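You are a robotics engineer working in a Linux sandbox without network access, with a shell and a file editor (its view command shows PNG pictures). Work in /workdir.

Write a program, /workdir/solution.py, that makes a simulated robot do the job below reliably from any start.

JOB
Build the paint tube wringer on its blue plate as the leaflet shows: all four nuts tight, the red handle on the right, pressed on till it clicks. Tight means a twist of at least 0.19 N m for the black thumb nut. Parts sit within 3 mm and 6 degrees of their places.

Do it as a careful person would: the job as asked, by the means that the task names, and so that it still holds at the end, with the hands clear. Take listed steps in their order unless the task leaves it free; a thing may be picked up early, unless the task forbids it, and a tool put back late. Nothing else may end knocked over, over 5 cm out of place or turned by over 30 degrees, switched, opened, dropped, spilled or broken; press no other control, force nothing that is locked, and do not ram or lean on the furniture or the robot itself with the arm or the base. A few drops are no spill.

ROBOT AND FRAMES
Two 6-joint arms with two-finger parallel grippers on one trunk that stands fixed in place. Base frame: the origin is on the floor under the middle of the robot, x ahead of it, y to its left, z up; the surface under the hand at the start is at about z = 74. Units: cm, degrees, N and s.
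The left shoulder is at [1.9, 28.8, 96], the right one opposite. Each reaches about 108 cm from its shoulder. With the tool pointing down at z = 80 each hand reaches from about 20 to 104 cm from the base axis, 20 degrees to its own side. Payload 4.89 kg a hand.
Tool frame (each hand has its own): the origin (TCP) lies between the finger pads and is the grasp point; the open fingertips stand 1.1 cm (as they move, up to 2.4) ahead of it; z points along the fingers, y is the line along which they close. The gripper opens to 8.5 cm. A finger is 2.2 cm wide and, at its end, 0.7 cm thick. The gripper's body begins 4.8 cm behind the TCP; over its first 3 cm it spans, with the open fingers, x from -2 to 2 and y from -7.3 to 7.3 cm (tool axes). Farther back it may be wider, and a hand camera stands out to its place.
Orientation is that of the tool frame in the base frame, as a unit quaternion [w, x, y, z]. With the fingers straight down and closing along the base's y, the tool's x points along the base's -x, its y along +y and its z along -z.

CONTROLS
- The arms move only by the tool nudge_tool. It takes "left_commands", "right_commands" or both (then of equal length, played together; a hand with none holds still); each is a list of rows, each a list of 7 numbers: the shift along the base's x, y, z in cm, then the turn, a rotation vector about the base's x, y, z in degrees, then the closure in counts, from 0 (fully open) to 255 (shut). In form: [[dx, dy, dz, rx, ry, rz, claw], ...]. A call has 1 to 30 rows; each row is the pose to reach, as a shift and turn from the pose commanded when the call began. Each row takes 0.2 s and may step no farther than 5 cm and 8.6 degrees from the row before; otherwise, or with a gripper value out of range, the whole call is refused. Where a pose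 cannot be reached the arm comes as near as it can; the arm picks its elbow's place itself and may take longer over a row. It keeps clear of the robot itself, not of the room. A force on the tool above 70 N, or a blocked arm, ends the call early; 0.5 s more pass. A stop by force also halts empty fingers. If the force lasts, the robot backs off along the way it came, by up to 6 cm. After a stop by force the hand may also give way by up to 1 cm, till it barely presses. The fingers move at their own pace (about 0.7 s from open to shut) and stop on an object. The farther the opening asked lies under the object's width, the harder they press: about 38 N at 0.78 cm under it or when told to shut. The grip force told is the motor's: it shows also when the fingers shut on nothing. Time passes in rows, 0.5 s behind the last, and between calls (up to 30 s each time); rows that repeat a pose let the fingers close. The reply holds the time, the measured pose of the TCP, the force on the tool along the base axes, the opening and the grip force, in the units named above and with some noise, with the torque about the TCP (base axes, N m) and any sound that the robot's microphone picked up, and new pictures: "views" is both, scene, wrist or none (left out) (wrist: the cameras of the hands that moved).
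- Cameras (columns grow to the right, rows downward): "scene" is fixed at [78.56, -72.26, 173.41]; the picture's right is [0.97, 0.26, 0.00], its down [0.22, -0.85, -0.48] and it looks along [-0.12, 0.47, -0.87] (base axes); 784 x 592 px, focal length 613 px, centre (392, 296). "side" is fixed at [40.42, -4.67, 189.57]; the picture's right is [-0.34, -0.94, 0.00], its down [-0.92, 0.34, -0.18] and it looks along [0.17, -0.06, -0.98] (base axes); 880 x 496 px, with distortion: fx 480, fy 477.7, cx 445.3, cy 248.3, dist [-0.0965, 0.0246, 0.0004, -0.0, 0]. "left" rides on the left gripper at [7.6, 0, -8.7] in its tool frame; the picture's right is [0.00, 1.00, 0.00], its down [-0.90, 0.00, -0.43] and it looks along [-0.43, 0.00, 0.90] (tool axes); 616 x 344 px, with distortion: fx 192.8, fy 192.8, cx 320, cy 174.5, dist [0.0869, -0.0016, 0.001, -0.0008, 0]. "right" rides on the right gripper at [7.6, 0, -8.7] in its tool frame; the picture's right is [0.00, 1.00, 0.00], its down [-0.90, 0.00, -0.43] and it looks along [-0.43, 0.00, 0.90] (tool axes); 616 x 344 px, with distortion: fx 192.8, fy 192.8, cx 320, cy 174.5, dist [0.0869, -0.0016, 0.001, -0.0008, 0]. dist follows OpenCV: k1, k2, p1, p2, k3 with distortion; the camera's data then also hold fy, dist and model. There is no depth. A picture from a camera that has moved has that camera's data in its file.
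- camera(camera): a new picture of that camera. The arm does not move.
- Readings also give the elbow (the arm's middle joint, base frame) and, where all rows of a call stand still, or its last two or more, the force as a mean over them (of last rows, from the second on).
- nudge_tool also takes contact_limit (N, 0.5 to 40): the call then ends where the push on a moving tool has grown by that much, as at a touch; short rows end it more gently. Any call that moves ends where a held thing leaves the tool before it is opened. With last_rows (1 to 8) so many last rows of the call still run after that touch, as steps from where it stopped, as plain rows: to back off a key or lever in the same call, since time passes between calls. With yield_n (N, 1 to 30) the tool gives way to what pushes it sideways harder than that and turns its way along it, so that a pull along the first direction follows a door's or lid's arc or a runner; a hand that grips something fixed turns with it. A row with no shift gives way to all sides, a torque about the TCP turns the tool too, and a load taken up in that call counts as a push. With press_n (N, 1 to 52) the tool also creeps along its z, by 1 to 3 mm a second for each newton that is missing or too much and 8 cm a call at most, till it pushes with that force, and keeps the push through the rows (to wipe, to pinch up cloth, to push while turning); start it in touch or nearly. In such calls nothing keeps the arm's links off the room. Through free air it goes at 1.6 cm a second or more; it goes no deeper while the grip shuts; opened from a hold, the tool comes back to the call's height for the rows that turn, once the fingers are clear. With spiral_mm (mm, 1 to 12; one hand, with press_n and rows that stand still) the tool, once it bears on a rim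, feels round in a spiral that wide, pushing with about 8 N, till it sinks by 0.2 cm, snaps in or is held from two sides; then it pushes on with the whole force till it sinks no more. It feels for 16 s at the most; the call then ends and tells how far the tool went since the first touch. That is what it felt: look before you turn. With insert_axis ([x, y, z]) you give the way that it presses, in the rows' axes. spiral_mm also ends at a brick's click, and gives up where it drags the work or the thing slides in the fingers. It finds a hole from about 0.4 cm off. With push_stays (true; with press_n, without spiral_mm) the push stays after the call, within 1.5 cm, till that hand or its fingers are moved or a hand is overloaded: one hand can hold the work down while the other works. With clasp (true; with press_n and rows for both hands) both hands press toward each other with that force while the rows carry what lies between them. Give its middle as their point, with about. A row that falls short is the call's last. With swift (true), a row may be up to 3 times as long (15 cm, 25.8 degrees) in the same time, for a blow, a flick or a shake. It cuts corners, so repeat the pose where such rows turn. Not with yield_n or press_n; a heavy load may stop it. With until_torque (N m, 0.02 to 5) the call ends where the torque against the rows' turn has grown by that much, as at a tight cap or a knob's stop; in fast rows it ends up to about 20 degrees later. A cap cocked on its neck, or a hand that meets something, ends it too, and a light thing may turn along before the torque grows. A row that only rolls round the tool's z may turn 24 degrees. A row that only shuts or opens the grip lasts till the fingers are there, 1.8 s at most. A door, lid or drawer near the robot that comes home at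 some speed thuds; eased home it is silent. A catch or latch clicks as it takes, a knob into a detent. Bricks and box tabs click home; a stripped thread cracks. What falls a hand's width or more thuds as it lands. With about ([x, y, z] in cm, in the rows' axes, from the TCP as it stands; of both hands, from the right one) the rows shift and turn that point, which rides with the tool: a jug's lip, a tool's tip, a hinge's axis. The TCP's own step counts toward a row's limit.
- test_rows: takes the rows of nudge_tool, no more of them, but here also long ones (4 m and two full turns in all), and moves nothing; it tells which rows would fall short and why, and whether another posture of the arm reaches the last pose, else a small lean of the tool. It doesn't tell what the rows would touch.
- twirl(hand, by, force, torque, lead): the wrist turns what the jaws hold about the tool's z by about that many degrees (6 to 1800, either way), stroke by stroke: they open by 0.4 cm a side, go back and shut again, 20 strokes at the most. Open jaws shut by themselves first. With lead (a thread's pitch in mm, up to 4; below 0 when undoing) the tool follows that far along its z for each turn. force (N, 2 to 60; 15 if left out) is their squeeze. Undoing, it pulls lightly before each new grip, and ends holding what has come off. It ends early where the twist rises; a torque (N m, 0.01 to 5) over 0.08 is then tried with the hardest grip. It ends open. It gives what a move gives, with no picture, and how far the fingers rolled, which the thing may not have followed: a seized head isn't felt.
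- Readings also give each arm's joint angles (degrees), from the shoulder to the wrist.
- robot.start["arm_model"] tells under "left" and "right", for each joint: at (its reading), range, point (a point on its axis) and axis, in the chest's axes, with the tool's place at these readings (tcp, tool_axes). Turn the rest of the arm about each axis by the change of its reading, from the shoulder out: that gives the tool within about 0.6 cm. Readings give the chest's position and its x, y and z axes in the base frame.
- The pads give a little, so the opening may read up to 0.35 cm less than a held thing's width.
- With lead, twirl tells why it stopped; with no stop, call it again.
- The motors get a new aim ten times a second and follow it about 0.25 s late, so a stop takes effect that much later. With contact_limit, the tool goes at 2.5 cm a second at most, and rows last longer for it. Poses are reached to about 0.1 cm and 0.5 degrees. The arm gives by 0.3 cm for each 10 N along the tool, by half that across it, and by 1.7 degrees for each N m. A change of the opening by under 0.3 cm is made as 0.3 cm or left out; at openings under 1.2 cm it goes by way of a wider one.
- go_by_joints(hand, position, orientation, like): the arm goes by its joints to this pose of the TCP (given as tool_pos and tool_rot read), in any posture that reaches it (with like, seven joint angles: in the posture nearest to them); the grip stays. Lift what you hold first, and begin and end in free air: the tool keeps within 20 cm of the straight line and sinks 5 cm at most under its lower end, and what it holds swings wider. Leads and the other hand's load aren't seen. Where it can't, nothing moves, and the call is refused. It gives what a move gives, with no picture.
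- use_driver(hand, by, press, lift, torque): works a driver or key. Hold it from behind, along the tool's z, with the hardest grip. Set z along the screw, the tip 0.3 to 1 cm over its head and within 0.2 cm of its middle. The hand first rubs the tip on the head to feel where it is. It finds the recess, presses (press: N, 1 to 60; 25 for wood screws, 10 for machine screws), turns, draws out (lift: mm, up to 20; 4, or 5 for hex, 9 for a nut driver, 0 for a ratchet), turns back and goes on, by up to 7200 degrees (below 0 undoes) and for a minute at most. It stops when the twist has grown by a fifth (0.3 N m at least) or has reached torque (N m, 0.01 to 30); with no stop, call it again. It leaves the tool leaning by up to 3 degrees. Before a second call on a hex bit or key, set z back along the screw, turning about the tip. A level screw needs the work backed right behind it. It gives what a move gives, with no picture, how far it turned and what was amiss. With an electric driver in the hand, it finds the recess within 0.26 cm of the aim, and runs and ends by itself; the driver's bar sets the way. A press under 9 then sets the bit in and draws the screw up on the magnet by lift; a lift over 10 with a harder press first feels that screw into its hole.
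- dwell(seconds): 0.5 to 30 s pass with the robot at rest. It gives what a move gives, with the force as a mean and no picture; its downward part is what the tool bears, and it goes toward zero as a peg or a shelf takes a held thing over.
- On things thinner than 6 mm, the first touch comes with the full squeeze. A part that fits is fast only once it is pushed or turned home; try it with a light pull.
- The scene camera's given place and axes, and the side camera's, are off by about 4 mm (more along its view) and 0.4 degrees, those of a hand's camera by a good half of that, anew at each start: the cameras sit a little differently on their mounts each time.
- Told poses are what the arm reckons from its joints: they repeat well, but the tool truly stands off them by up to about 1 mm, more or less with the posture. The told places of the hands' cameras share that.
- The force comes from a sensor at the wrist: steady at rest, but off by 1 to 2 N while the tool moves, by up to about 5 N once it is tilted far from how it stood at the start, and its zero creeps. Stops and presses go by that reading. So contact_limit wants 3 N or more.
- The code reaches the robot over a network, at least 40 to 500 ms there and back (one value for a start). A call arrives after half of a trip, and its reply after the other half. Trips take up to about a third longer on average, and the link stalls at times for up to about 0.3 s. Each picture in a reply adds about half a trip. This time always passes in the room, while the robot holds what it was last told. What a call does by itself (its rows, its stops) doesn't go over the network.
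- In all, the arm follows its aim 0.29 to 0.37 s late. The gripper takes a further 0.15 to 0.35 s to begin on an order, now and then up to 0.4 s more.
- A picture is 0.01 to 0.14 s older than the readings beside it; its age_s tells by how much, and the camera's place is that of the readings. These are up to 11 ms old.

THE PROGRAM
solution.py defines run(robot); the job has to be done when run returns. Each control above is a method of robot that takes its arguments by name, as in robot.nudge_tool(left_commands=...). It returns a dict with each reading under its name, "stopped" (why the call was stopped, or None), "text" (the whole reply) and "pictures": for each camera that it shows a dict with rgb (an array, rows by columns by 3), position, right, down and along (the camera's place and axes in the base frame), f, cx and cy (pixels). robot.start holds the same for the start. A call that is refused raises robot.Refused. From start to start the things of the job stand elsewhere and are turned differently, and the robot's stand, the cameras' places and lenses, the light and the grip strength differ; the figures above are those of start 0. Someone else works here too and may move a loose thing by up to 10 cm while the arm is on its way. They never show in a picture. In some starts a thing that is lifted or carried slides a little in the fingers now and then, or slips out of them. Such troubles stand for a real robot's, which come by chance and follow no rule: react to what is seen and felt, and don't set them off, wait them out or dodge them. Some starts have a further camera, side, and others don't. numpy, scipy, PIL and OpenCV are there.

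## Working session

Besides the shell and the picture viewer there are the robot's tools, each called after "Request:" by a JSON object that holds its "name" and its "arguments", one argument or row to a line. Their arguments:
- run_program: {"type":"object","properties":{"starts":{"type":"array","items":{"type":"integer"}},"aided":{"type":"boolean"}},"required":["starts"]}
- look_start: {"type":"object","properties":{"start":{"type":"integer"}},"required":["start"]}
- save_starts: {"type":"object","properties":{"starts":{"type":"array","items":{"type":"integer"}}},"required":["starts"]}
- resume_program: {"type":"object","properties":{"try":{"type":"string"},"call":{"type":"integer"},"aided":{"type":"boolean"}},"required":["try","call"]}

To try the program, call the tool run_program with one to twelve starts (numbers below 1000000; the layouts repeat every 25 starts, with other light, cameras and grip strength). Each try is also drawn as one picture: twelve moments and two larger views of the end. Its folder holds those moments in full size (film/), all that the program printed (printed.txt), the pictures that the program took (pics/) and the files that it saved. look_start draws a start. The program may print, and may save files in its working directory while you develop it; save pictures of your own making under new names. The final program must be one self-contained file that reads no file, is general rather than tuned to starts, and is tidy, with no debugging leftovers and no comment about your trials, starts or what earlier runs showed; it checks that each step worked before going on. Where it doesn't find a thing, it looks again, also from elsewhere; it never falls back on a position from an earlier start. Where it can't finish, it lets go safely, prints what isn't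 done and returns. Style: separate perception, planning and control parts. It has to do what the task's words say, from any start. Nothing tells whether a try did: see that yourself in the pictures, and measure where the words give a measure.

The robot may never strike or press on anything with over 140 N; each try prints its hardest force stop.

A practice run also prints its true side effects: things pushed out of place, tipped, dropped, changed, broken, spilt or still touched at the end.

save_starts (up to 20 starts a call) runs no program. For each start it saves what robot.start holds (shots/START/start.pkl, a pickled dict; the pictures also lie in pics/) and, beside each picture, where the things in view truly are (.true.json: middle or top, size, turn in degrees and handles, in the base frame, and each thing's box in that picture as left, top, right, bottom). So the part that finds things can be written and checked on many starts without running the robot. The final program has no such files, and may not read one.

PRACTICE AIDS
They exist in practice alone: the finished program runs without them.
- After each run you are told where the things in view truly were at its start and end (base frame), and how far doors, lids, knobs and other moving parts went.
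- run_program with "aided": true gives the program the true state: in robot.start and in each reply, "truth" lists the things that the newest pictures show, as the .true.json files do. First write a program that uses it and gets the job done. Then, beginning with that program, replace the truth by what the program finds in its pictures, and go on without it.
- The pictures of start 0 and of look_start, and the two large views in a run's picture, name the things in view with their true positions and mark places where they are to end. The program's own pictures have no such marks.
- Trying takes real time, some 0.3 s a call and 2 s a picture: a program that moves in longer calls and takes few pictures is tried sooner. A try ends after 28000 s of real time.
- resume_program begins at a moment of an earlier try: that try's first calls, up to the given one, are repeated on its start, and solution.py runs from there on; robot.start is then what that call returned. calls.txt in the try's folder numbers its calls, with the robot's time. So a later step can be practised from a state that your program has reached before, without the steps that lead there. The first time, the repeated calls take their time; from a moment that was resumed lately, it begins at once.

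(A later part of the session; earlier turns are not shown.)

Request:
{"name": "run_program", "arguments": {
  "starts": [77,78,82,96,97,98,99,100,101,102],
  "aided": true
}}

```text
start 77: the program ran to its end; ended at 4115 s after 1322 calls; force stops 0; side effects: wringer nut0 on the floor; picture: runs/018_start77/film.png
truly, at the start (base frame, cm): wringer cheek middle [56.1, -21.8, 77.1], turned 40.0 degrees; bronze bearing block middle [58.7, -34.0, 74.7], turned 52.0 degrees; black spacer block middle [62.6, -11.5, 75.2], turned -59.0 degrees; white bearing block middle [64.9, 1.2, 74.7], turned -4.0 degrees; red bridge bar middle [67.8, -45.2, 76.1], turned -92.0 degrees; wringer cheek middle [85.3, -29.6, 77.1], turned 86.0 degrees; bronze bearing block middle [78.8, 2.0, 74.7], turned 113.0 degrees; black spacer block middle [81.2, -8.4, 75.2], turned 60.0 degrees; white bearing block middle [75.7, -9.2, 74.7], turned -11.0 degrees; red bridge bar middle [67.6, -50.0, 76.1], turned -92.0 degrees; silver roller middle [80.8, -45.6, 76.7], turned 173.0 degrees; gold roller middle [86.4, -44.6, 76.7], turned 153.0 degrees; black thumb nut middle [55.7, -46.1, 74.6], turned 15.0 degrees; black thumb nut middle [69.5, -54.9, 75.4], turned -96.0 degrees; black thumb nut middle [53.9, -53.8, 74.6], turned -162.0 degrees; black thumb nut middle [70.1, -61.3, 75.4], turned -92.0 degrees
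truly, at the end (base frame, cm): wringer cheek middle [73.5, -18.7, 77.9], turned 90.0 degrees; bronze bearing block middle [73.5, -18.7, 76.3], turned 90.0 degrees; black spacer block middle [73.5, -18.7, 78.3], turned -90.0 degrees; white bearing block middle [73.5, -29.3, 80.3], turned -89.0 degrees; red bridge bar middle [73.5, -18.7, 81.6], turned -90.0 degrees; wringer cheek middle [73.5, -29.3, 77.9], turned 90.0 degrees; bronze bearing block middle [73.5, -29.4, 76.3], turned 90.0 degrees; black spacer block middle [73.5, -29.3, 78.3], turned 90.0 degrees; white bearing block middle [73.5, -18.7, 80.3], turned -90.0 degrees; red bridge bar middle [73.6, -29.3, 81.6], turned -90.0 degrees; silver roller middle [73.5, -24.0, 77.1], turned 0.0 degrees; gold roller middle [73.5, -24.9, 79.6], turned -149.0 degrees; black thumb nut middle [99.0, 14.4, 0.6], turned 167.0 degrees; black thumb nut middle [76.1, -18.7, 82.7], turned -80.0 degrees; black thumb nut middle [76.1, -29.3, 82.7], turned -92.0 degrees; black thumb nut middle [70.9, -18.7, 82.7], turned -94.0 degrees
(drop cheek)
cheek: it has slipped out of the fingers
cheek: it has slipped out of the fingers
(drop bronze block)
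bronze block: it has slipped out of the fingers
(drop silver roller)
silver roller: it has slipped out of the fingers
silver roller: it has slipped out of the fingers
(drop black spacer)
black spacer: it has slipped out of the fingers
(drop thumb nut)
thumb nut: it has slipped out of the fingers
thumb nut: it has slipped out of the fingers
thumb nut: it lies where the fingers cannot take it
Stopped: no thumb nut is to be seen. Not done: thumb nut, red handle
calls 1322 time 4115.0 cpu 819

start 78: the program ran to its end; ended at 3392 s after 1025 calls; force stops 0; side effects: none; picture: runs/018_start78/film.png
truly, at the start (base frame, cm): wringer cheek middle [95.2, -22.9, 77.1], turned -120.0 degrees; bronze bearing block middle [94.8, -12.2, 74.7], turned -81.0 degrees; black spacer block middle [67.4, -6.2, 75.2], turned -126.0 degrees; white bearing block middle [89.1, 14.8, 74.7], turned -69.0 degrees; red bridge bar middle [77.6, -36.6, 76.1], turned -91.0 degrees; wringer cheek middle [79.8, 4.5, 77.1], turned -28.0 degrees; bronze bearing block middle [87.0, -4.5, 74.7], turned -28.0 degrees; black spacer block middle [67.9, -14.9, 75.2], turned 122.0 degrees; white bearing block middle [99.3, 11.6, 74.7], turned 69.0 degrees; red bridge bar middle [77.5, -41.4, 76.1], turned -91.0 degrees; silver roller middle [88.4, -43.4, 76.7], turned 163.0 degrees; gold roller middle [94.1, -43.4, 76.7], turned 143.0 degrees; black thumb nut middle [68.9, -40.0, 74.6], turned 42.0 degrees; black thumb nut middle [81.8, -47.7, 75.4], turned -37.0 degrees; black thumb nut middle [76.7, -55.8, 75.1], turned 48.0 degrees; black thumb nut middle [81.6, -53.8, 75.4], turned -110.0 degrees
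truly, at the end (base frame, cm): wringer cheek middle [83.5, -13.7, 77.9], turned -90.0 degrees; bronze bearing block middle [83.5, -24.3, 76.3], turned 90.0 degrees; black spacer block middle [83.6, -24.3, 78.3], turned -90.0 degrees; white bearing block middle [83.5, -13.7, 80.3], turned -90.0 degrees; red bridge bar middle [83.5, -13.8, 81.6], turned -90.0 degrees; wringer cheek middle [83.5, -24.3, 77.9], turned -90.0 degrees; bronze bearing block middle [83.5, -13.7, 76.3], turned -89.0 degrees; black spacer block middle [83.5, -13.7, 78.3], turned 90.0 degrees; white bearing block middle [83.6, -24.3, 80.3], turned 90.0 degrees; red bridge bar middle [83.5, -24.3, 81.6], turned -90.0 degrees; silver roller middle [83.5, -19.0, 77.1], turned 8.0 degrees; gold roller middle [83.6, -19.7, 79.6], turned 0.0 degrees; black thumb nut middle [86.1, -13.7, 82.7], turned 14.0 degrees; black thumb nut middle [86.1, -24.3, 82.7], turned -45.0 degrees; black thumb nut middle [80.9, -24.3, 82.7], turned -152.0 degrees; black thumb nut middle [80.9, -13.7, 82.7], turned -125.0 degrees
(drop cheek)
cheek: it has slipped out of the fingers
(drop bronze block)
bronze block: it has slipped out of the fingers
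(drop black spacer)
black spacer: it has slipped out of the fingers
(drop gold roller)
gold roller: it has slipped out of the fingers
(drop white block)
white block: it has slipped out of the fingers
(drop red bar)
red bar: it has slipped out of the fingers
(drop thumb nut)
thumb nut: it has slipped out of the fingers
The wringer is built.
calls 1025 time 3391.7 cpu 310

start 82: the program ran to its end; ended at 4406 s after 1366 calls; force stops 0; side effects: none; picture: runs/018_start82/film.png
truly, at the start (base frame, cm): wringer cheek middle [61.8, -19.6, 77.1], turned 73.0 degrees; bronze bearing block middle [61.3, -7.6, 74.7], turned 13.0 degrees; black spacer block middle [88.3, -18.5, 75.2], turned 136.0 degrees; white bearing block middle [62.5, 12.9, 74.7], turned -92.0 degrees; red bridge bar middle [65.4, -38.4, 76.1], turned -87.0 degrees; wringer cheek middle [59.8, 4.9, 77.1], turned -118.0 degrees; bronze bearing block middle [80.0, -10.1, 74.7], turned 19.0 degrees; black spacer block middle [70.1, -7.8, 75.2], turned 162.0 degrees; white bearing block middle [70.0, 5.5, 74.7], turned -45.0 degrees; red bridge bar middle [65.6, -43.2, 76.1], turned -87.0 degrees; silver roller middle [80.9, -45.9, 76.7], turned 157.0 degrees; gold roller middle [86.5, -46.5, 76.7], turned 137.0 degrees; black thumb nut middle [59.4, -52.0, 74.6], turned -122.0 degrees; black thumb nut middle [65.1, -47.4, 75.4], turned -164.0 degrees; black thumb nut middle [54.3, -55.4, 74.6], turned 23.0 degrees; black thumb nut middle [72.2, -55.7, 74.8], turned 117.0 degrees
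truly, at the end (base frame, cm): wringer cheek middle [78.4, -18.7, 77.9], turned 90.0 degrees; bronze bearing block middle [78.5, -29.3, 76.3], turned 90.0 degrees; black spacer block middle [78.4, -18.7, 78.3], turned 90.0 degrees; white bearing block middle [78.5, -29.3, 80.3], turned -90.0 degrees; red bridge bar middle [78.5, -18.7, 81.6], turned -90.0 degrees; wringer cheek middle [78.5, -29.3, 77.9], turned -90.0 degrees; bronze bearing block middle [78.4, -18.7, 76.3], turned -89.0 degrees; black spacer block middle [78.5, -29.3, 78.3], turned 90.0 degrees; white bearing block middle [78.4, -18.7, 80.3], turned -90.0 degrees; red bridge bar middle [78.5, -29.3, 81.6], turned -90.0 degrees; silver roller middle [78.5, -24.0, 77.1], turned -143.0 degrees; gold roller middle [78.4, -24.8, 79.6], turned 0.0 degrees; black thumb nut middle [81.1, -29.3, 82.7], turned -138.0 degrees; black thumb nut middle [73.0, -31.0, 75.6], turned 74.0 degrees; black thumb nut middle [75.9, -18.7, 82.7], turned 35.0 degrees; black thumb nut middle [81.1, -18.7, 82.7], turned 140.0 degrees
(drop cheek)
cheek: it has slipped out of the fingers
bronze block: it is no longer where it was
(drop bronze block)
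bronze block: it has slipped out of the fingers
(drop bronze block)
bronze block: it has slipped out of the fingers
gold roller: it has slipped out of the fingers
(drop gold roller)
gold roller: it has slipped out of the fingers
(drop white block)
white block: it has slipped out of the fingers
(drop thumb nut)
thumb nut: it has slipped out of the fingers
(drop thumb nut)
thumb nut: it has slipped out of the fingers
thumb nut: it lies where the fingers cannot take it
thumb nut: it lies where the fingers cannot take it
thumb nut: it lies where the fingers cannot take it
thumb nut: it lies where the fingers cannot take it
Stopped: no thumb nut is to be seen. Not done: thumb nut, red handle
calls 1366 time 4405.9 cpu 890

start 96: the program ran to its end; ended at 3016 s after 1031 calls; force stops 0; side effects: none; picture: runs/018_start96/film.png
truly, at the start (base frame, cm): wringer cheek middle [77.2, 2.7, 77.1], turned -97.0 degrees; bronze bearing block middle [87.8, 12.6, 74.7], turned -172.0 degrees; black spacer block middle [77.8, -4.8, 75.2], turned -23.0 degrees; white bearing block middle [64.4, 8.0, 74.7], turned 54.0 degrees; red bridge bar middle [59.1, -31.3, 76.1], turned -92.0 degrees; wringer cheek middle [96.0, 10.1, 77.1], turned 27.0 degrees; bronze bearing block middle [58.6, -21.1, 74.7], turned 72.0 degrees; black spacer block middle [85.8, -14.5, 75.2], turned -129.0 degrees; white bearing block middle [61.0, -12.5, 74.7], turned -141.0 degrees; red bridge bar middle [58.9, -36.1, 76.1], turned -92.0 degrees; silver roller middle [76.7, -38.3, 76.7], turned 145.0 degrees; gold roller middle [82.1, -40.0, 76.7], turned 125.0 degrees; black thumb nut middle [56.0, -41.7, 75.4], turned -92.0 degrees; black thumb nut middle [61.5,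 -41.9, 75.4], turned -92.0 degrees; black thumb nut middle [53.9, -46.6, 75.4], turned -125.0 degrees; black thumb nut middle [82.0, -55.5, 74.6], turned 83.0 degrees
truly, at the end (base frame, cm): wringer cheek middle [73.4, -13.7, 77.9], turned -90.0 degrees; bronze bearing block middle [73.5, -24.3, 76.3], turned 90.0 degrees; black spacer block middle [73.5, -13.7, 78.3], turned -90.0 degrees; white bearing block middle [73.5, -24.3, 80.3], turned -90.0 degrees; red bridge bar middle [73.5, -13.7, 81.6], turned -90.0 degrees; wringer cheek middle [73.5, -24.3, 77.9], turned 90.0 degrees; bronze bearing block middle [73.5, -13.7, 76.3], turned 90.0 degrees; black spacer block middle [73.5, -24.3, 78.3], turned -90.0 degrees; white bearing block middle [73.5, -13.7, 80.3], turned -90.0 degrees; red bridge bar middle [73.5, -24.3, 81.6], turned -90.0 degrees; silver roller middle [73.5, -19.0, 77.1], turned 1.0 degrees; gold roller middle [73.5, -19.9, 79.6], turned 63.0 degrees; black thumb nut middle [76.1, -24.3, 82.7], turned -95.0 degrees; black thumb nut middle [76.1, -13.7, 82.7], turned -92.0 degrees; black thumb nut middle [70.9, -13.7, 82.7], turned -82.0 degrees; black thumb nut middle [70.9, -24.3, 82.7], turned 88.0 degrees
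(drop bronze block)
bronze block: it has slipped out of the fingers
(drop black spacer)
black spacer: it has slipped out of the fingers
(drop black spacer)
black spacer: it has slipped out of the fingers
(drop gold roller)
gold roller: it has slipped out of the fingers
white block: it is no longer where it was
(drop white block)
white block: it has slipped out of the fingers
(drop red bar)
red bar: it has slipped out of the fingers
(drop thumb nut)
thumb nut: it has slipped out of the fingers
(drop thumb nut)
thumb nut: it has slipped out of the fingers
(drop red handle)
red handle: it has slipped out of the fingers
red handle: the fingers did not close on it as they should
red handle: the fingers did not close on it as they should
The wringer is built.
calls 1031 time 3016.0 cpu 304

start 97: the program ran to its end; ended at 4461 s after 1704 calls; force stops 0; side effects: none; picture: runs/018_start97/film.png
truly, at the start (base frame, cm): wringer cheek middle [60.6, 5.6, 77.1], turned 71.0 degrees; bronze bearing block middle [64.9, 11.1, 74.7], turned -159.0 degrees; black spacer block middle [65.6, -7.8, 75.2], turned 48.0 degrees; white bearing block middle [79.8, 0.2, 74.7], turned -161.0 degrees; red bridge bar middle [72.5, -29.8, 76.1], turned -90.0 degrees; wringer cheek middle [86.4, -12.3, 77.1], turned -32.0 degrees; bronze bearing block middle [87.3, 7.0, 74.7], turned 117.0 degrees; black spacer block middle [83.2, 18.9, 75.2], turned -33.0 degrees; white bearing block middle [106.9, 13.1, 74.7], turned -125.0 degrees; red bridge bar middle [72.5, -34.6, 76.1], turned -90.0 degrees; silver roller middle [83.2, -32.1, 76.7], turned 158.0 degrees; gold roller middle [88.8, -32.6, 76.7], turned 138.0 degrees; black thumb nut middle [52.6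, -29.0, 74.6], turned 75.0 degrees; black thumb nut middle [76.3, -41.6, 75.4], turned -169.0 degrees; black thumb nut middle [52.5, -47.2, 74.6], turned -21.0 degrees; black thumb nut middle [70.4, -44.7, 75.4], turned 37.0 degrees
truly, at the end (base frame, cm): wringer cheek middle [78.4, -19.3, 77.9], turned 89.0 degrees; bronze bearing block middle [78.4, -19.3, 76.3], turned 89.0 degrees; black spacer block middle [78.5, -8.7, 78.3], turned 89.0 degrees; white bearing block middle [87.9, -7.6, 74.7], turned -134.0 degrees; red bridge bar middle [78.4, -8.7, 81.6], turned -91.0 degrees; wringer cheek middle [78.5, -8.7, 77.9], turned 89.0 degrees; bronze bearing block middle [78.5, -8.7, 76.3], turned 89.0 degrees; black spacer block middle [78.5, -19.2, 78.3], turned -91.0 degrees; white bearing block middle [66.5, -33.7, 75.1], turned -180.0 degrees; red bridge bar middle [78.5, -19.3, 81.6], turned -90.0 degrees; silver roller middle [78.5, -13.9, 77.1], turned -113.0 degrees; gold roller middle [65.1, -7.3, 75.2], turned -87.0 degrees; black thumb nut middle [81.1, -19.3, 82.7], turned 51.0 degrees; black thumb nut middle [81.1, -8.7, 82.7], turned -177.0 degrees; black thumb nut middle [75.9, -19.3, 82.7], turned -12.0 degrees; black thumb nut middle [75.9, -8.7, 82.7], turned 97.0 degrees
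(drop cheek)
cheek: it has slipped out of the fingers
cheek: it has slipped out of the fingers
(drop cheek)
cheek: it has slipped out of the fingers
(drop bronze block)
bronze block: it has slipped out of the fingers
bronze block: it has slipped out of the fingers
(drop black spacer)
black spacer: it has slipped out of the fingers
(drop gold roller)
gold roller: it has slipped out of the fingers
(drop red bar)
red bar: it has slipped out of the fingers
red bar: it lies where the fingers cannot take it
red bar: it lies where the fingers cannot take it
red bar: it lies where the fingers cannot take it
red bar: it lies where the fingers cannot take it
red bar: it lies where the fingers cannot take it
red bar: there is no clear way for the arm
(drop thumb nut)
thumb nut: it has slipped out of the fingers
thumb nut: the right arm fell short (None)
thumb nut: the right arm fell short (None)
thumb nut: the right arm fell short (None)
thumb nut: the right arm fell short (None)
thumb nut: the right arm fell short (None)
thumb nut: the right arm fell short (None)
thumb nut: the right arm fell short (None)
thumb nut: the right arm fell short (None)
thumb nut: the right arm fell short (None)
thumb nut: the right arm fell short (None)
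thumb nut: the right arm fell short (None)
(drop red handle)
red handle: it has slipped out of the fingers
red handle: it has slipped out of the fingers
red handle: it did not click onto the shaft
red handle: it did not click onto the shaft
red handle: it did not click onto the shaft
red handle: it did not click onto the shaft
red handle: it did not click onto the shaft
red handle: it did not click onto the shaft
red handle: it did not click onto the shaft
red handle: it did not click onto the shaft
red handle: it did not click onto the shaft
red handle: it did not click onto the shaft
red handle: it has slipped out of the fingers
red handle: the fingers did not close on it as they should
red handle: it has slipped out of the fingers
red handle: it did not click onto the shaft
red handle: it did not click onto the shaft
red handle: it did not click onto the shaft
Stopped: the red handle could not be fitted. Not done: red handle
calls 1704 time 4461.0 cpu 510

start 98: the program ran to its end; ended at 2774 s after 969 calls; force stops 0; side effects: none; picture: runs/018_start98/film.png
truly, at the start (base frame, cm): wringer cheek middle [103.1, 11.7, 77.1], turned -3.0 degrees; bronze bearing block middle [71.7, -15.9, 74.7], turned 32.0 degrees; black spacer block middle [66.0, 3.5, 75.2], turned 108.0 degrees; white bearing block middle [93.8, -20.9, 74.7], turned -64.0 degrees; red bridge bar middle [78.6, -41.8, 76.1], turned -89.0 degrees; wringer cheek middle [64.0, -11.6, 77.1], turned 122.0 degrees; bronze bearing block middle [76.4, 1.1, 74.7], turned -59.0 degrees; black spacer block middle [88.2, -31.9, 75.2], turned 106.0 degrees; white bearing block middle [93.4, 17.6, 74.7], turned -129.0 degrees; red bridge bar middle [78.7, -46.6, 76.1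], turned -89.0 degrees; silver roller middle [90.0, -41.8, 76.7], turned 136.0 degrees; gold roller middle [95.0, -44.4, 76.7], turned 116.0 degrees; black thumb nut middle [66.9, -39.1, 74.6], turned -51.0 degrees; black thumb nut middle [78.7, -52.2, 75.4], turned -124.0 degrees; black thumb nut middle [63.8, -51.9, 74.6], turned -25.0 degrees; black thumb nut middle [80.2, -59.0, 75.4], turned 126.0 degrees
truly, at the end (base frame, cm): wringer cheek middle [83.5, -24.3, 77.9], turned 90.0 degrees; bronze bearing block middle [83.6, -13.7, 76.3], turned 90.0 degrees; black spacer block middle [83.6, -13.7, 78.3], turned 90.0 degrees; white bearing block middle [83.6, -13.7, 80.3], turned -90.0 degrees; red bridge bar middle [83.5, -13.7, 81.6], turned 90.0 degrees; wringer cheek middle [83.5, -13.7, 77.9], turned 90.0 degrees; bronze bearing block middle [83.6, -24.3, 76.3], turned -90.0 degrees; black spacer block middle [83.5, -24.3, 78.3], turned 90.0 degrees; white bearing block middle [83.5, -24.3, 80.3], turned -90.0 degrees; red bridge bar middle [83.5, -24.3, 81.6], turned -90.0 degrees; silver roller middle [83.6, -19.0, 77.1], turned -180.0 degrees; gold roller middle [83.6, -19.7, 79.6], turned 87.0 degrees; black thumb nut middle [86.1, -13.7, 82.7], turned 1.0 degrees; black thumb nut middle [86.1, -24.3, 82.7], turned -134.0 degrees; black thumb nut middle [80.9, -13.7, 82.7], turned 117.0 degrees; black thumb nut middle [80.9, -24.3, 82.7], turned 96.0 degrees
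(drop cheek)
cheek: it has slipped out of the fingers
(drop silver roller)
silver roller: it has slipped out of the fingers
(drop white block)
white block: it has slipped out of the fingers
(drop red bar)
red bar: it has slipped out of the fingers
(drop thumb nut)
thumb nut: it has slipped out of the fingers
(drop thumb nut)
thumb nut: it has slipped out of the fingers
(drop thumb nut)
thumb nut: it has slipped out of the fingers
(drop thumb nut)
thumb nut: it has slipped out of the fingers
The wringer is built.
calls 969 time 2773.6 cpu 259

start 99: the program ran to its end; ended at 2308 s after 676 calls; force stops 0; side effects: none; picture: runs/018_start99/film.png
truly, at the start (base frame, cm): wringer cheek middle [75.0, -2.3, 77.1], turned -95.0 degrees; bronze bearing block middle [68.4, -24.5, 74.7], turned 133.0 degrees; black spacer block middle [80.7, 3.7, 75.2], turned -131.0 degrees; white bearing block middle [91.0, -10.2, 74.7], turned -154.0 degrees; red bridge bar middle [73.5, -39.7, 76.1], turned -90.0 degrees; wringer cheek middle [92.2, -22.1, 77.1], turned 143.0 degrees; bronze bearing block middle [63.1, -10.9, 74.7], turned -110.0 degrees; black spacer block middle [53.8, 7.5, 75.2], turned -105.0 degrees; white bearing block middle [79.2, 15.5, 74.7], turned 24.0 degrees; red bridge bar middle [73.5, -44.5, 76.1], turned -90.0 degrees; silver roller middle [84.6, -41.4, 76.7], turned 174.0 degrees; gold roller middle [90.2, -40.3, 76.7], turned 154.0 degrees; black thumb nut middle [56.5, -42.2, 74.6], turned 132.0 degrees; black thumb nut middle [69.7, -49.0, 75.4], turned 100.0 degrees; black thumb nut middle [65.8, -48.8, 74.6], turned 70.0 degrees; black thumb nut middle [76.3, -55.7, 75.4], turned -90.0 degrees
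truly, at the end (base frame, cm): wringer cheek middle [78.5, -24.3, 77.9], turned -90.0 degrees; bronze bearing block middle [78.5, -13.7, 76.3], turned 90.0 degrees; black spacer block middle [78.5, -13.7, 78.3], turned -90.0 degrees; white bearing block middle [78.5, -13.7, 80.3], turned -90.0 degrees; red bridge bar middle [78.6, -13.7, 81.6], turned -90.0 degrees; wringer cheek middle [78.5, -13.7, 77.9], turned -90.0 degrees; bronze bearing block middle [78.5, -24.3, 76.3], turned -90.0 degrees; black spacer block middle [78.5, -24.3, 78.3], turned -90.0 degrees; white bearing block middle [78.5, -24.3, 80.3], turned 90.0 degrees; red bridge bar middle [78.6, -24.3, 81.6], turned -90.0 degrees; silver roller middle [78.5, -19.1, 77.1], turned 18.0 degrees; gold roller middle [78.5, -19.8, 79.6], turned 0.0 degrees; black thumb nut middle [81.1, -24.3, 82.7], turned 131.0 degrees; black thumb nut middle [81.1, -13.7, 82.7], turned 127.0 degrees; black thumb nut middle [75.9, -13.7, 82.7], turned 56.0 degrees; black thumb nut middle [75.9, -24.3, 82.7], turned -83.0 degrees
(drop gold roller)
gold roller: it has slipped out of the fingers
(drop red bar)
red bar: it has slipped out of the fingers
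thumb nut: it did not run down its stud
thumb nut: it has slipped out of the fingers
The wringer is built.
calls 676 time 2308.0 cpu 156

start 100: the program ran to its end; ended at 2576 s after 868 calls; force stops 0; side effects: none; picture: runs/018_start100/film.png
truly, at the start (base frame, cm): wringer cheek middle [85.0, -13.3, 77.1], turned 10.0 degrees; bronze bearing block middle [56.1, -9.0, 74.7], turned 48.0 degrees; black spacer block middle [76.6, 9.9, 75.2], turned 41.0 degrees; white bearing block middle [50.9, 4.7, 74.7], turned -43.0 degrees; red bridge bar middle [67.7, -32.0, 76.1], turned -88.0 degrees; wringer cheek middle [85.2, -1.1, 77.1], turned 85.0 degrees; bronze bearing block middle [72.5, 2.8, 74.7], turned 8.0 degrees; black spacer block middle [87.6, 16.2, 75.2], turned -144.0 degrees; white bearing block middle [76.4, 18.2, 74.7], turned -25.0 degrees; red bridge bar middle [67.9, -36.8, 76.1], turned -88.0 degrees; silver roller middle [80.1, -31.8, 76.7], turned 136.0 degrees; gold roller middle [85.1, -34.4, 76.7], turned 116.0 degrees; black thumb nut middle [53.8, -23.7, 74.6], turned 23.0 degrees; black thumb nut middle [56.1, -37.7, 74.6], turned -56.0 degrees; black thumb nut middle [57.2, -52.9, 74.6], turned -55.0 degrees; black thumb nut middle [73.9, -46.4, 75.1], turned -178.0 degrees
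truly, at the end (base frame, cm): wringer cheek middle [73.5, -8.7, 77.9], turned 90.0 degrees; bronze bearing block middle [73.5, -19.3, 76.3], turned -90.0 degrees; black spacer block middle [73.5, -8.7, 78.3], turned 90.0 degrees; white bearing block middle [73.5, -8.7, 80.3], turned -90.0 degrees; red bridge bar middle [73.5, -8.6, 81.6], turned -90.0 degrees; wringer cheek middle [73.6, -19.3, 77.9], turned 90.0 degrees; bronze bearing block middle [73.5, -8.7, 76.3], turned -90.0 degrees; black spacer block middle [73.5, -19.3, 78.3], turned -90.0 degrees; white bearing block middle [73.5, -19.3, 80.3], turned -90.0 degrees; red bridge bar middle [73.5, -19.3, 81.6], turned -90.0 degrees; silver roller middle [73.6, -14.0, 77.1], turned -16.0 degrees; gold roller middle [73.5, -14.8, 79.6], turned 84.0 degrees; black thumb nut middle [76.1, -8.7, 82.7], turned 5.0 degrees; black thumb nut middle [76.1, -19.3, 82.7], turned -53.0 degrees; black thumb nut middle [70.9, -19.3, 82.7], turned 89.0 degrees; black thumb nut middle [70.9, -8.7, 82.7], turned -82.0 degrees
(drop cheek)
cheek: it has slipped out of the fingers
(drop bronze block)
bronze block: it has slipped out of the fingers
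(drop red bar)
red bar: it has slipped out of the fingers
(drop thumb nut)
thumb nut: it has slipped out of the fingers
(drop thumb nut)
thumb nut: it has slipped out of the fingers
(drop thumb nut)
thumb nut: it has slipped out of the fingers
The wringer is built.
calls 868 time 2575.9 cpu 252

start 101: the program ran to its end; ended at 2106 s after 690 calls; force stops 0; side effects: none; picture: runs/018_start101/film.png
truly, at the start (base frame, cm): wringer cheek middle [75.9, 12.2, 77.1], turned 137.0 degrees; bronze bearing block middle [60.6, -11.7, 74.7], turned 170.0 degrees; black spacer block middle [52.5, -9.6, 75.2], turned -93.0 degrees; white bearing block middle [67.8, 25.1, 74.7], turned -152.0 degrees; red bridge bar middle [67.2, -30.8, 76.1], turned -99.0 degrees; wringer cheek middle [89.4, 30.2, 77.1], turned -159.0 degrees; bronze bearing block middle [75.6, 21.4, 74.7], turned 81.0 degrees; black spacer block middle [83.2, -1.5, 75.2], turned -33.0 degrees; white bearing block middle [70.6, 5.5, 74.7], turned 51.0 degrees; red bridge bar middle [66.4, -35.6, 76.1], turned -99.0 degrees; silver roller middle [79.3, -31.1, 76.7], turned 130.0 degrees; gold roller middle [84.1, -34.3, 76.7], turned 110.0 degrees; black thumb nut middle [47.3, -25.1, 74.6], turned 72.0 degrees; black thumb nut middle [68.2, -41.7, 75.4], turned -99.0 degrees; black thumb nut middle [54.7, -38.0, 74.6], turned 105.0 degrees; black thumb nut middle [61.7, -45.6, 75.4], turned -65.0 degrees
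truly, at the end (base frame, cm): wringer cheek middle [73.5, -3.7, 77.9], turned -90.0 degrees; bronze bearing block middle [73.5, -3.7, 76.3], turned 90.0 degrees; black spacer block middle [73.5, -14.3, 78.3], turned -90.0 degrees; white bearing block middle [73.5, -14.3, 80.3], turned -90.0 degrees; red bridge bar middle [73.5, -3.7, 81.6], turned -90.0 degrees; wringer cheek middle [73.5, -14.4, 77.9], turned -90.0 degrees; bronze bearing block middle [73.5, -14.4, 76.3], turned 90.0 degrees; black spacer block middle [73.5, -3.6, 78.3], turned -90.0 degrees; white bearing block middle [73.5, -3.7, 80.3], turned 90.0 degrees; red bridge bar middle [73.5, -14.2, 81.6], turned -90.0 degrees; silver roller middle [73.5, -9.0, 77.1], turned 0.0 degrees; gold roller middle [73.5, -9.8, 79.6], turned 69.0 degrees; black thumb nut middle [76.1, -3.7, 82.7], turned 46.0 degrees; black thumb nut middle [76.1, -14.3, 82.7], turned -106.0 degrees; black thumb nut middle [70.9, -3.7, 82.7], turned 95.0 degrees; black thumb nut middle [70.9, -14.3, 82.7], turned -82.0 degrees
(drop silver roller)
silver roller: it has slipped out of the fingers
(drop white block)
white block: it has slipped out of the fingers
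(drop red bar)
red bar: it has slipped out of the fingers
The wringer is built.
calls 690 time 2106.4 cpu 161

start 102: the program ran to its end; ended at 2059 s after 917 calls; force stops 0; side effects: none; picture: runs/018_start102/film.png
truly, at the start (base frame, cm): wringer cheek middle [56.1, -21.8, 77.1], turned 40.0 degrees; bronze bearing block middle [58.7, -34.0, 74.7], turned 52.0 degrees; black spacer block middle [62.6, -11.5, 75.2], turned -59.0 degrees; white bearing block middle [64.9, 1.2, 74.7], turned -4.0 degrees; red bridge bar middle [67.8, -45.2, 76.1], turned -92.0 degrees; wringer cheek middle [85.3, -29.6, 77.1], turned 86.0 degrees; bronze bearing block middle [78.8, 2.0, 74.7], turned 113.0 degrees; black spacer block middle [81.2, -8.4, 75.2], turned 60.0 degrees; white bearing block middle [75.7, -9.2, 74.7], turned -11.0 degrees; red bridge bar middle [67.6, -50.0, 76.1], turned -92.0 degrees; silver roller middle [80.8, -45.6, 76.7], turned 173.0 degrees; gold roller middle [86.4, -44.6, 76.7], turned 153.0 degrees; black thumb nut middle [55.7, -46.1, 74.6], turned 15.0 degrees; black thumb nut middle [69.5, -54.9, 75.4], turned -96.0 degrees; black thumb nut middle [53.9, -53.8, 74.6], turned -162.0 degrees; black thumb nut middle [70.1, -61.3, 75.4], turned -92.0 degrees
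truly, at the end (base frame, cm): wringer cheek middle [73.5, -29.3, 77.9], turned 90.0 degrees; bronze bearing block middle [73.5, -18.7, 76.4], turned 90.0 degrees; black spacer block middle [73.5, -18.7, 78.4], turned -90.0 degrees; white bearing block middle [64.9, 1.2, 74.7], turned -4.0 degrees; red bridge bar middle [67.8, -45.2, 76.1], turned -92.0 degrees; wringer cheek middle [73.5, -18.7, 77.9], turned 90.0 degrees; bronze bearing block middle [73.5, -29.3, 76.3], turned 90.0 degrees; black spacer block middle [59.0, -22.9, 75.2], turned 90.0 degrees; white bearing block middle [75.7, -9.2, 74.7], turned -11.0 degrees; red bridge bar middle [67.6, -50.0, 76.1], turned -92.0 degrees; silver roller middle [73.5, -23.8, 77.1], turned 93.0 degrees; gold roller middle [86.4, -44.6, 76.7], turned 176.0 degrees; black thumb nut middle [55.7, -46.1, 74.6], turned 15.0 degrees; black thumb nut middle [69.5, -54.9, 75.4], turned -96.0 degrees; black thumb nut middle [53.9, -53.8, 74.6], turned -162.0 degrees; black thumb nut middle [70.1, -61.3, 75.4], turned -92.0 degrees
(drop cheek)
cheek: it has slipped out of the fingers
(drop bronze block)
bronze block: it has slipped out of the fingers
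(drop black spacer)
black spacer: it has slipped out of the fingers
black spacer: it did not go down into its seat
black spacer: it did not go down into its seat
black spacer: it did not go down into its seat
black spacer: it did not go down into its seat
black spacer: it did not go down into its seat
black spacer: it did not go down into its seat
black spacer: it did not go down into its seat
black spacer: it did not go down into its seat
black spacer: it did not go down into its seat
black spacer: it did not go down into its seat
black spacer: it did not go down into its seat
black spacer: it did not go down into its seat
black spacer: it did not go down into its seat
black spacer: it did not go down into its seat
black spacer: it did not go down into its seat
black spacer: it did not go down into its seat
black spacer: it did not go down into its seat
black spacer: it did not go down into its seat
black spacer: it did not go down into its seat
Stopped: the black spacer could not be fitted. Not done: black spacer, black spacer, gold roller, white block, white block, red bar, red bar, thumb nut, thumb nut, thumb nut, thumb nut, red handle
calls 917 time 2059.3 cpu 239
```

```bash
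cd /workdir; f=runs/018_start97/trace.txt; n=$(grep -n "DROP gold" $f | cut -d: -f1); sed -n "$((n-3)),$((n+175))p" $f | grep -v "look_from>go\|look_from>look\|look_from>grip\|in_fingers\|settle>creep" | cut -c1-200
```

```text
#534 1268s r fetch>pick_up>lift>move [ 88.68 -31.66  80.44] yaw-86 ln0 F [-1.5  1.1 -1.7] w 2.31 
   = seat_pose [  78.49  -13.97   81.24 -127.18 -127.3    -0.09] cpu0.0
   ! DROP gold roller
#535 1271s r fit>lower_into>line_up>go>move [ 82.34 -20.61  88.58] yaw-88 ln0 F [-1.9  0.3 -0.3] w 3.23 ['heard: thud']
#536 1272s r fit>lower_into>line_up>go>move [ 82.36 -20.64  88.58] yaw-88 ln0 F [-1.4  0.  -0.2] w 3.23 
#537 1274s r fit>lower_into>line_up>go>move [ 82.36 -20.64  88.59] yaw-88 ln0 F [-1.4  0.2 -0.1] w 0.0 
   ! TROUBLE it has slipped out of the fingers
#538 1275s r recover>withdraw>move [ 82.35 -20.63  90.08] yaw-88 ln0 F [-1.6  0.9 -0.3] w 1.28 
   = search 
      gold roller [ 86.1  -27.49  76.03   0.     0.     3.27] tilt0 sc0.70 ev151 TRUE-[ 0.1  -0.91 -0.03] tilt 90 cpu2.4
   = locate gold roller [ 86.14 -27.51  76.12  -3.75 178.66  -3.84] tilt2 sc0.65 ev88 TRUE-[ 0.06 -0.89 -0.12] tilt 90 cpu9.6
   = grasp_for_seat None cpu0.4
   = set_down_pose [ 57.   -17.6   76.77 127.28 127.28   0.  ] cpu0.0
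   = grasp_to_shift [Grasp([  2.6    0.     1.63 127.28 127.28   0.  ] w2.3 o3.5 seat0), [ 86.25 -30.04  77.86 123.38 128.61  -2.75]] cpu0.8
#551 1316s r fetch>pick_up>grip [ 86.14 -27.42  84.11] yaw11 ln0 F [-1.4  1.   0. ] w 3.52 
#552 1320s r fetch>pick_up>go>move [ 86.22 -29.82  84.08] yaw-88 ln3 F [-1.8  1.1  0.1] w 3.52 
#553 1322s r fetch>pick_up>go>creep>move [ 86.22 -29.91  81.89] yaw-87 ln3 F [-1.6  0.7  0.8] w 3.48 
#554 1323s r fetch>pick_up>look [ 86.21 -29.92  81.9 ] yaw-87 ln3 F [-1.5  0.6  0.7] w 3.48 
   = seen_again gold roller [ 86.15 -27.54  76.12  -5.32 178.6   -3.83] tilt2 sc0.47 ev0 TRUE-[ 0.05 -0.86 -0.12] tilt 90 cpu0.0
#557 1328s r fetch>pick_up>feel [ 86.3  -30.07  77.89] yaw-86 ln3 F [-1.4  1.3  0.8] w 3.48 
#558 1329s r fetch>pick_up>squeeze>grip [ 86.31 -30.07  77.9 ] yaw-86 ln3 F [-1.1  1.2  1.1] w 2.31 
#559 1330s r fetch>pick_up>look [ 86.31 -30.07  77.9 ] yaw-86 ln3 F [-1.   1.2  1. ] w 2.31 
#560 1332s r fetch>pick_up>lift>move [ 86.31 -30.07  79.9 ] yaw-86 ln3 F [-1.3  0.8 -1.7] w 2.31 
   = set_down_pose [ 57.   -17.61  76.8  127.27 127.27  -0.02] cpu0.0
#561 1336s r fetch>set_down>go>move [ 56.94 -17.63  89.24] yaw-90 ln0 F [-1.   1.  -0.7] w 2.31 
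#562 1340s r fetch>set_down>go>creep>move [ 57.05 -17.6   79.88] yaw-90 ln0 F [-1.8  0.4 -0.1] w 2.31 
#563 1341s r fetch>set_down>look [ 57.05 -17.6   79.89] yaw-90 ln0 F [-1.6  0.4 -0.3] w 2.31 
#564 1345s r fetch>set_down>lower_and_leave>feel [ 57.06 -17.56  77.15] yaw-90 ln0 F [-1.6  1.2  0.9] w 2.31 ['stopped in row 14 (right hand): the force on the tool changed by as much as was asked; th
#565 1346s r fetch>set_down>lower_and_leave>let_go>grip [ 57.05 -17.56  77.15] yaw-90 ln0 F [-1.8  1.   0.9] w 3.08 
#566 1348s r fetch>set_down>lower_and_leave>withdraw>move [ 57.05 -17.55  80.14] yaw-90 ln0 F [-1.4  1.2  0.4] w 3.08 
#567 1349s r recover>withdraw>move [ 57.02 -17.59  81.65] yaw-90 ln0 F [-1.4  0.7  0. ] w 3.08 
   = locate gold roller [  57.2   -14.96   75.11   -1.42 -179.99   -0.  ] tilt0 sc0.67 ev110 TRUE-[-0.1  -0.84  0.09] tilt 90 cpu9.3
   = grasp_for_seat [Grasp([   0.      0.      1.68  127.28 -127.28    0.  ] w2.3 o3.5 seat1), [  57.2   -14.96   76.79  126.24 -128.25   -0.06]] cpu0.4
#573 1370s r fetch>pick_up>grip [ 57.08 -14.92  83.51] yaw28 ln0 F [-1.9  0.6  0.1] w 3.56 
#574 1373s r fetch>pick_up>go>move [ 57.26 -15.01  83.5 ] yaw89 ln0 F [-1.5  0.7  0.1] w 3.56 
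#575 1375s r fetch>pick_up>go>creep>move [ 57.16 -14.99  80.78] yaw89 ln0 F [-1.5  0.7  0.8] w 3.56 
#576 1376s r fetch>pick_up>look [ 57.16 -14.99  80.79] yaw89 ln0 F [-1.7  0.4  0.5] w 3.56 
   = seen_again gold roller [  57.27  -14.99   75.11    0.08 -180.     -0.  ] tilt0 sc0.45 ev0 TRUE-[-0.17 -0.81  0.09] tilt 90 cpu0.0
#580 1382s r fetch>pick_up>feel [ 57.32 -14.99  76.8 ] yaw90 ln0 F [-2.1  0.6  0.6] w 3.56 
#581 1384s r fetch>pick_up>squeeze>grip [ 57.33 -14.99  76.82] yaw90 ln0 F [-2.2  0.3  1. ] w 2.31 
#582 1385s r fetch>pick_up>look [ 57.32 -14.99  76.82] yaw90 ln0 F [-1.8  0.5  0.5] w 2.31 
#583 1386s r fetch>pick_up>lift>move [ 57.32 -14.99  78.78] yaw90 ln0 F [-1.7  0.4 -1. ] w 2.31 
   = seat_pose [  78.49  -14.01   81.28 -127.3   127.18    0.09] cpu0.0
#584 1390s r fit>lower_into>line_up>go>move [ 78.46 -13.97  88.65] yaw90 ln1 F [-2.2  0.2 -0.9] w 2.31 
#585 1392s r fit>lower_into>line_up>go>creep>move [ 78.43 -14.08  84.6 ] yaw90 ln0 F [-2.   0.7 -0.6] w 2.31 
#586 1393s r fit>lower_into>line_up>allow_for_slide>look [ 78.44 -14.08  84.62] yaw90 ln0 F [-2.1  0.5 -0.5] w 2.31 
   = slide np.float64(0.0020421093421982787) cpu0.0
   = seat_pose [  78.49  -14.01   81.28 -127.3   127.18    0.09] cpu0.0
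#588 1397s r fit>lower_into>feel [ 78.54 -14.    81.21] yaw90 ln0 F [-1.9  0.5  1.4] w 2.31 ['stopped in row 8 (right hand): the force on the tool changed by as much as was asked; the commanded pose n
   = lower_into load-seat [ 0.05  0.01 -0.07] cpu0.1
#589 1399s r fit>let_go>grip [ 78.54 -13.99  81.21] yaw90 ln0 F [-1.8  0.9  1. ] w 3.17 
#590 1400s r fit>withdraw>move [ 78.54 -13.96  84.21] yaw90 ln0 F [-2.   0.5 -0.1] w 3.17 
#591 1402s r check>sees_in_place>shown>grip [ 78.54 -13.95  84.21] yaw90 ln0 F [-2.   0.5 -0.2] w 8.51 
#592 1403s r check>sees_in_place>shown>look [ 78.54 -13.96  84.21] yaw90 ln0 F [-2.   0.4  0. ] w 8.51 
   = shown gold roller [ 78.49 -14.    79.59  -0.     0.     0.05] tilt0 sc0.58 ev21 TRUE-[ 0.01 -0.8   0.01] tilt 90
   = sees_in_place True cpu0.0
   = locate white block [ 79.83   0.23  74.78   0.     0.   109.41] tilt0 sc0.75 ev167 TRUE-[-0.03 -0.03 -0.08] tilt 0 cpu3.4
   = grasp_for_seat [Grasp([  0.     0.     2.37   0.   180.     0.  ] w2.4 o3.6 seat1), [  79.83    0.23   77.15  146.91 -104.     -0.  ]] cpu0.0
#598 1420s r fetch>pick_up>grip [79.77  0.19 82.78] yaw30 ln0 F [-1.8  1.3  0.3] w 3.63 
#599 1424s r fetch>pick_up>go>move [79.83  0.24 82.74] yaw109 ln0 F [-2.5  0.8  0.3] w 3.63 
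#600 1426s r fetch>pick_up>go>creep>move [79.81  0.22 81.18] yaw109 ln0 F [-1.7  0.7  0.3] w 3.63 
#601 1426s r fetch>pick_up>look [79.82  0.23 81.19] yaw109 ln0 F [-1.5  0.9  0.3] w 3.63 
   = seen_again white block [ 79.81   0.24  74.78   0.     0.   109.39] tilt0 sc0.78 ev0 TRUE-[-0.01 -0.04 -0.08] tilt 0 cpu0.0
#603 1430s r fetch>pick_up>feel [79.85  0.25 77.21] yaw109 ln0 F [-2.2  1.   0.6] w 3.63 
#604 1432s r fetch>pick_up>squeeze>grip [79.84  0.26 77.21] yaw109 ln0 F [-1.8  0.9  0.6] w 2.4 
#605 1433s r fetch>pick_up>look [79.84  0.26 77.21] yaw109 ln0 F [-1.9  0.8  0.7] w 2.4 
#606 1435s r fetch>pick_up>lift>move [79.82  0.22 79.22] yaw109 ln0 F [-1.7  0.6  0.1] w 2.4 
   = seat_pose [ 78.47  -8.7   82.72  -0.08 179.91   0.  ] cpu0.0
#607 1440s r fit>lower_into>line_up>go>move [78.47 -8.68 89.56] yaw0 ln0 F [-2.   1.4  0. ] w 2.4 
#608 1442s r fit>lower_into>line_up>go>creep>move [78.45 -8.68 85.54] yaw-0 ln0 F [-1.9  0.8  0.7] w 2.4 
#609 1443s r fit>lower_into>line_up>allow_for_slide>look [78.46 -8.67 85.54] yaw-0 ln0 F [-1.9  0.7  0.8] w 2.4 
   = slide np.float64(0.010960323887179171) cpu0.0
   = seat_pose [ 78.47  -8.7   82.72  -0.08 179.91   0.  ] cpu0.0
#613 1448s r fit>lower_into>feel [78.46 -8.68 83.23] yaw-0 ln0 F [-2.  -0.1  0.6] w 2.4 
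   = lower_into load-seat [-0.01  0.03  0.51] cpu0.1
#614 1450s r fit>let_go>grip [78.46 -8.68 83.23] yaw-0 ln0 F [-1.9  1.1  0.4] w 3.17 
#615 1452s r fit>withdraw>move [78.46 -8.66 84.73] yaw-0 ln0 F [-1.3  0.6 -0.2] w 3.17 
#616 1453s r check>press_flush>go>move [78.48 -8.66 86.99] yaw-0 ln0 F [-1.4  1.1  0.3] w 3.17 
#617 1455s r check>press_flush>go>creep>move [78.48 -8.74 85.  ] yaw0 ln0 F [-1.9  0.8  0.6] w 3.17 
#618 1456s r check>press_flush>grip [78.48 -8.73 85.  ] yaw0 ln0 F [-2.   0.8  0.5] w 0.0 
#622 1463s r check>press_flush>feel [78.51 -8.61 83.38] yaw-0 ln0 F [-1.7  0.8  1.6] w 0.0 ['stopped in row 13 (right hand): the force on the tool changed by as much as was asked; the commanded pose n
#623 1464s r check>press_flush>withdraw>move [78.5  -8.64 84.88] yaw-0 ln0 F [-1.7  0.7  0.2] w 0.0 
   = press_flush True cpu0.1
#624 1466s r check>sees_in_place>shown>grip [78.5  -8.64 84.87] yaw-0 ln0 F [-1.6  0.7  0.1] w 8.47 
#625 1467s r check>sees_in_place>shown>look [78.5  -8.64 84.87] yaw-0 ln0 F [-1.6  0.9  0.2] w 8.47 
   = shown white block [78.48 -8.7  80.29 -0.    0.    0.05] tilt0 sc0.78 ev34 TRUE-[0.02 0.   0.01] tilt 0
   = sees_in_place True cpu0.0
   = locate white block [106.82  13.07  74.79   0.     0.   146.14] tilt0 sc0.78 ev183 TRUE-[ 0.08  0.03 -0.09] tilt 0 cpu3.1
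   = grasp_for_seat None cpu0.0
   = set_down_pose [ 71.6    3.81  76.63  36.44 136.   -13.26] cpu0.0
   = grasp_to_shift [Grasp([  0.     0.     2.52 169.14   0.   -61.56] w2.4 o3.6 seat0), [105.47  13.98  76.73  41.07 134.9  -14.95]] cpu0.1
#634 1504s l fetch>pick_up>grip [100.56  14.79  85.99] yaw-16 ln30 F [0.5 0.6 0.9] w 3.63 
#635 1506s l fetch>pick_up>go>move [103.31  15.43  86.02] yaw-34 ln40 F [1.5 0.4 1. ] w 3.63 
#636 1510s l fetch>pick_up>go>creep>move [103.32  15.45  79.74] yaw-34 ln40 F [1.4 0.6 1.2] w 3.63 
#637 1511s l fetch>pick_up>look [103.32  15.45  79.74] yaw-34 ln40 F [1.5 0.9 1. ] w 3.63 
   = seen_again white block [106.75  13.14  74.79   0.     0.   145.35] tilt0 sc0.86 ev0 TRUE-[ 0.15 -0.04 -0.09] tilt 0 cpu0.0
#641 1517s l fetch>pick_up>feel [105.39  14.06  76.73] yaw-35 ln40 F [1.2 0.5 0.5] w 3.63 
#642 1518s l fetch>pick_up>squeeze>grip [105.39  14.06  76.74] yaw-35 ln40 F [1.4 0.5 0.7] w 2.4 
#643 1519s l fetch>pick_up>look [105.39  14.06  76.74] yaw-35 ln40 F [1.4 0.8 0.6] w 2.4 
#644 1521s l fetch>pick_up>lift>move [105.41  14.05  78.8 ] yaw-35 ln40 F [ 1.1  1.2 -0.2] w 2.4 
   = set_down_pose [ 71.58   3.82  76.64  36.46 136.08 -13.24] cpu0.0
#645 1525s l fetch>set_down>go>move [71.54  3.83 81.77] yaw-30 ln40 F [1.8 0.6 0.8] w 2.4 
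#646 1527s l fetch>set_down>go>creep>move [71.56  3.84 79.7 ] yaw-30 ln40 F [1.3 1.  1. ] w 2.4 
#647 1528s l fetch>set_down>look [71.56  3.84 79.7 ] yaw-30 ln40 F [1.5 1.1 0.8] w 2.4 
#648 1532s l fetch>set_down>lower_and_leave>feel [71.66  3.83 76.77] yaw-30 ln40 F [2.  0.7 1.5] w 2.4 ['stopped in row 15 (left hand): the force on the tool changed by as much as was asked; the comma
#649 1533s l fetch>set_down>lower_and_leave>let_go>grip [71.66  3.83 76.77] yaw-30 ln40 F [1.7 0.7 1. ] w 3.23 
#650 1534s l fetch>set_down>lower_and_leave>withdraw>move [70.45  4.48 78.25] yaw-30 ln40 F [ 2.1  0.3 -0.2] w 3.23 
#651 1536s l recover>withdraw>move [69.68  4.95 79.44] yaw-30 ln40 F [ 1.5 -0.1  0.5] w 3.23 
   = locate white block [ 73.24   2.99  74.79   0.     0.   -29.42] tilt0 sc0.81 ev209 TRUE-[ 0.06  0.01 -0.09] tilt 0 cpu3.4
   = grasp_for_seat [Grasp([  0.     0.     2.37   0.   180.     0.  ] w2.4 o3.6 seat1), [  73.24    2.99   77.16  -45.71 -174.1    -0.  ]] cpu0.0
#658 1568s r fetch>pick_up>grip [73.13  3.01 82.83] yaw33 ln0 F [-1.6  0.8  0.8] w 3.63 
#659 1571s r fetch>pick_up>go>move [73.2   2.96 82.79] yaw-29 ln0 F [-1.9  0.6  0.1] w 3.63 
#660 1572s r fetch>pick_up>go>creep>move [73.23  3.04 81.23] yaw-30 ln0 F [-1.7  0.4  0.6] w 3.63 
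#661 1573s r fetch>pick_up>look [73.23  3.03 81.22] yaw-30 ln0 F [-1.7  0.4  0.6] w 3.63 
```

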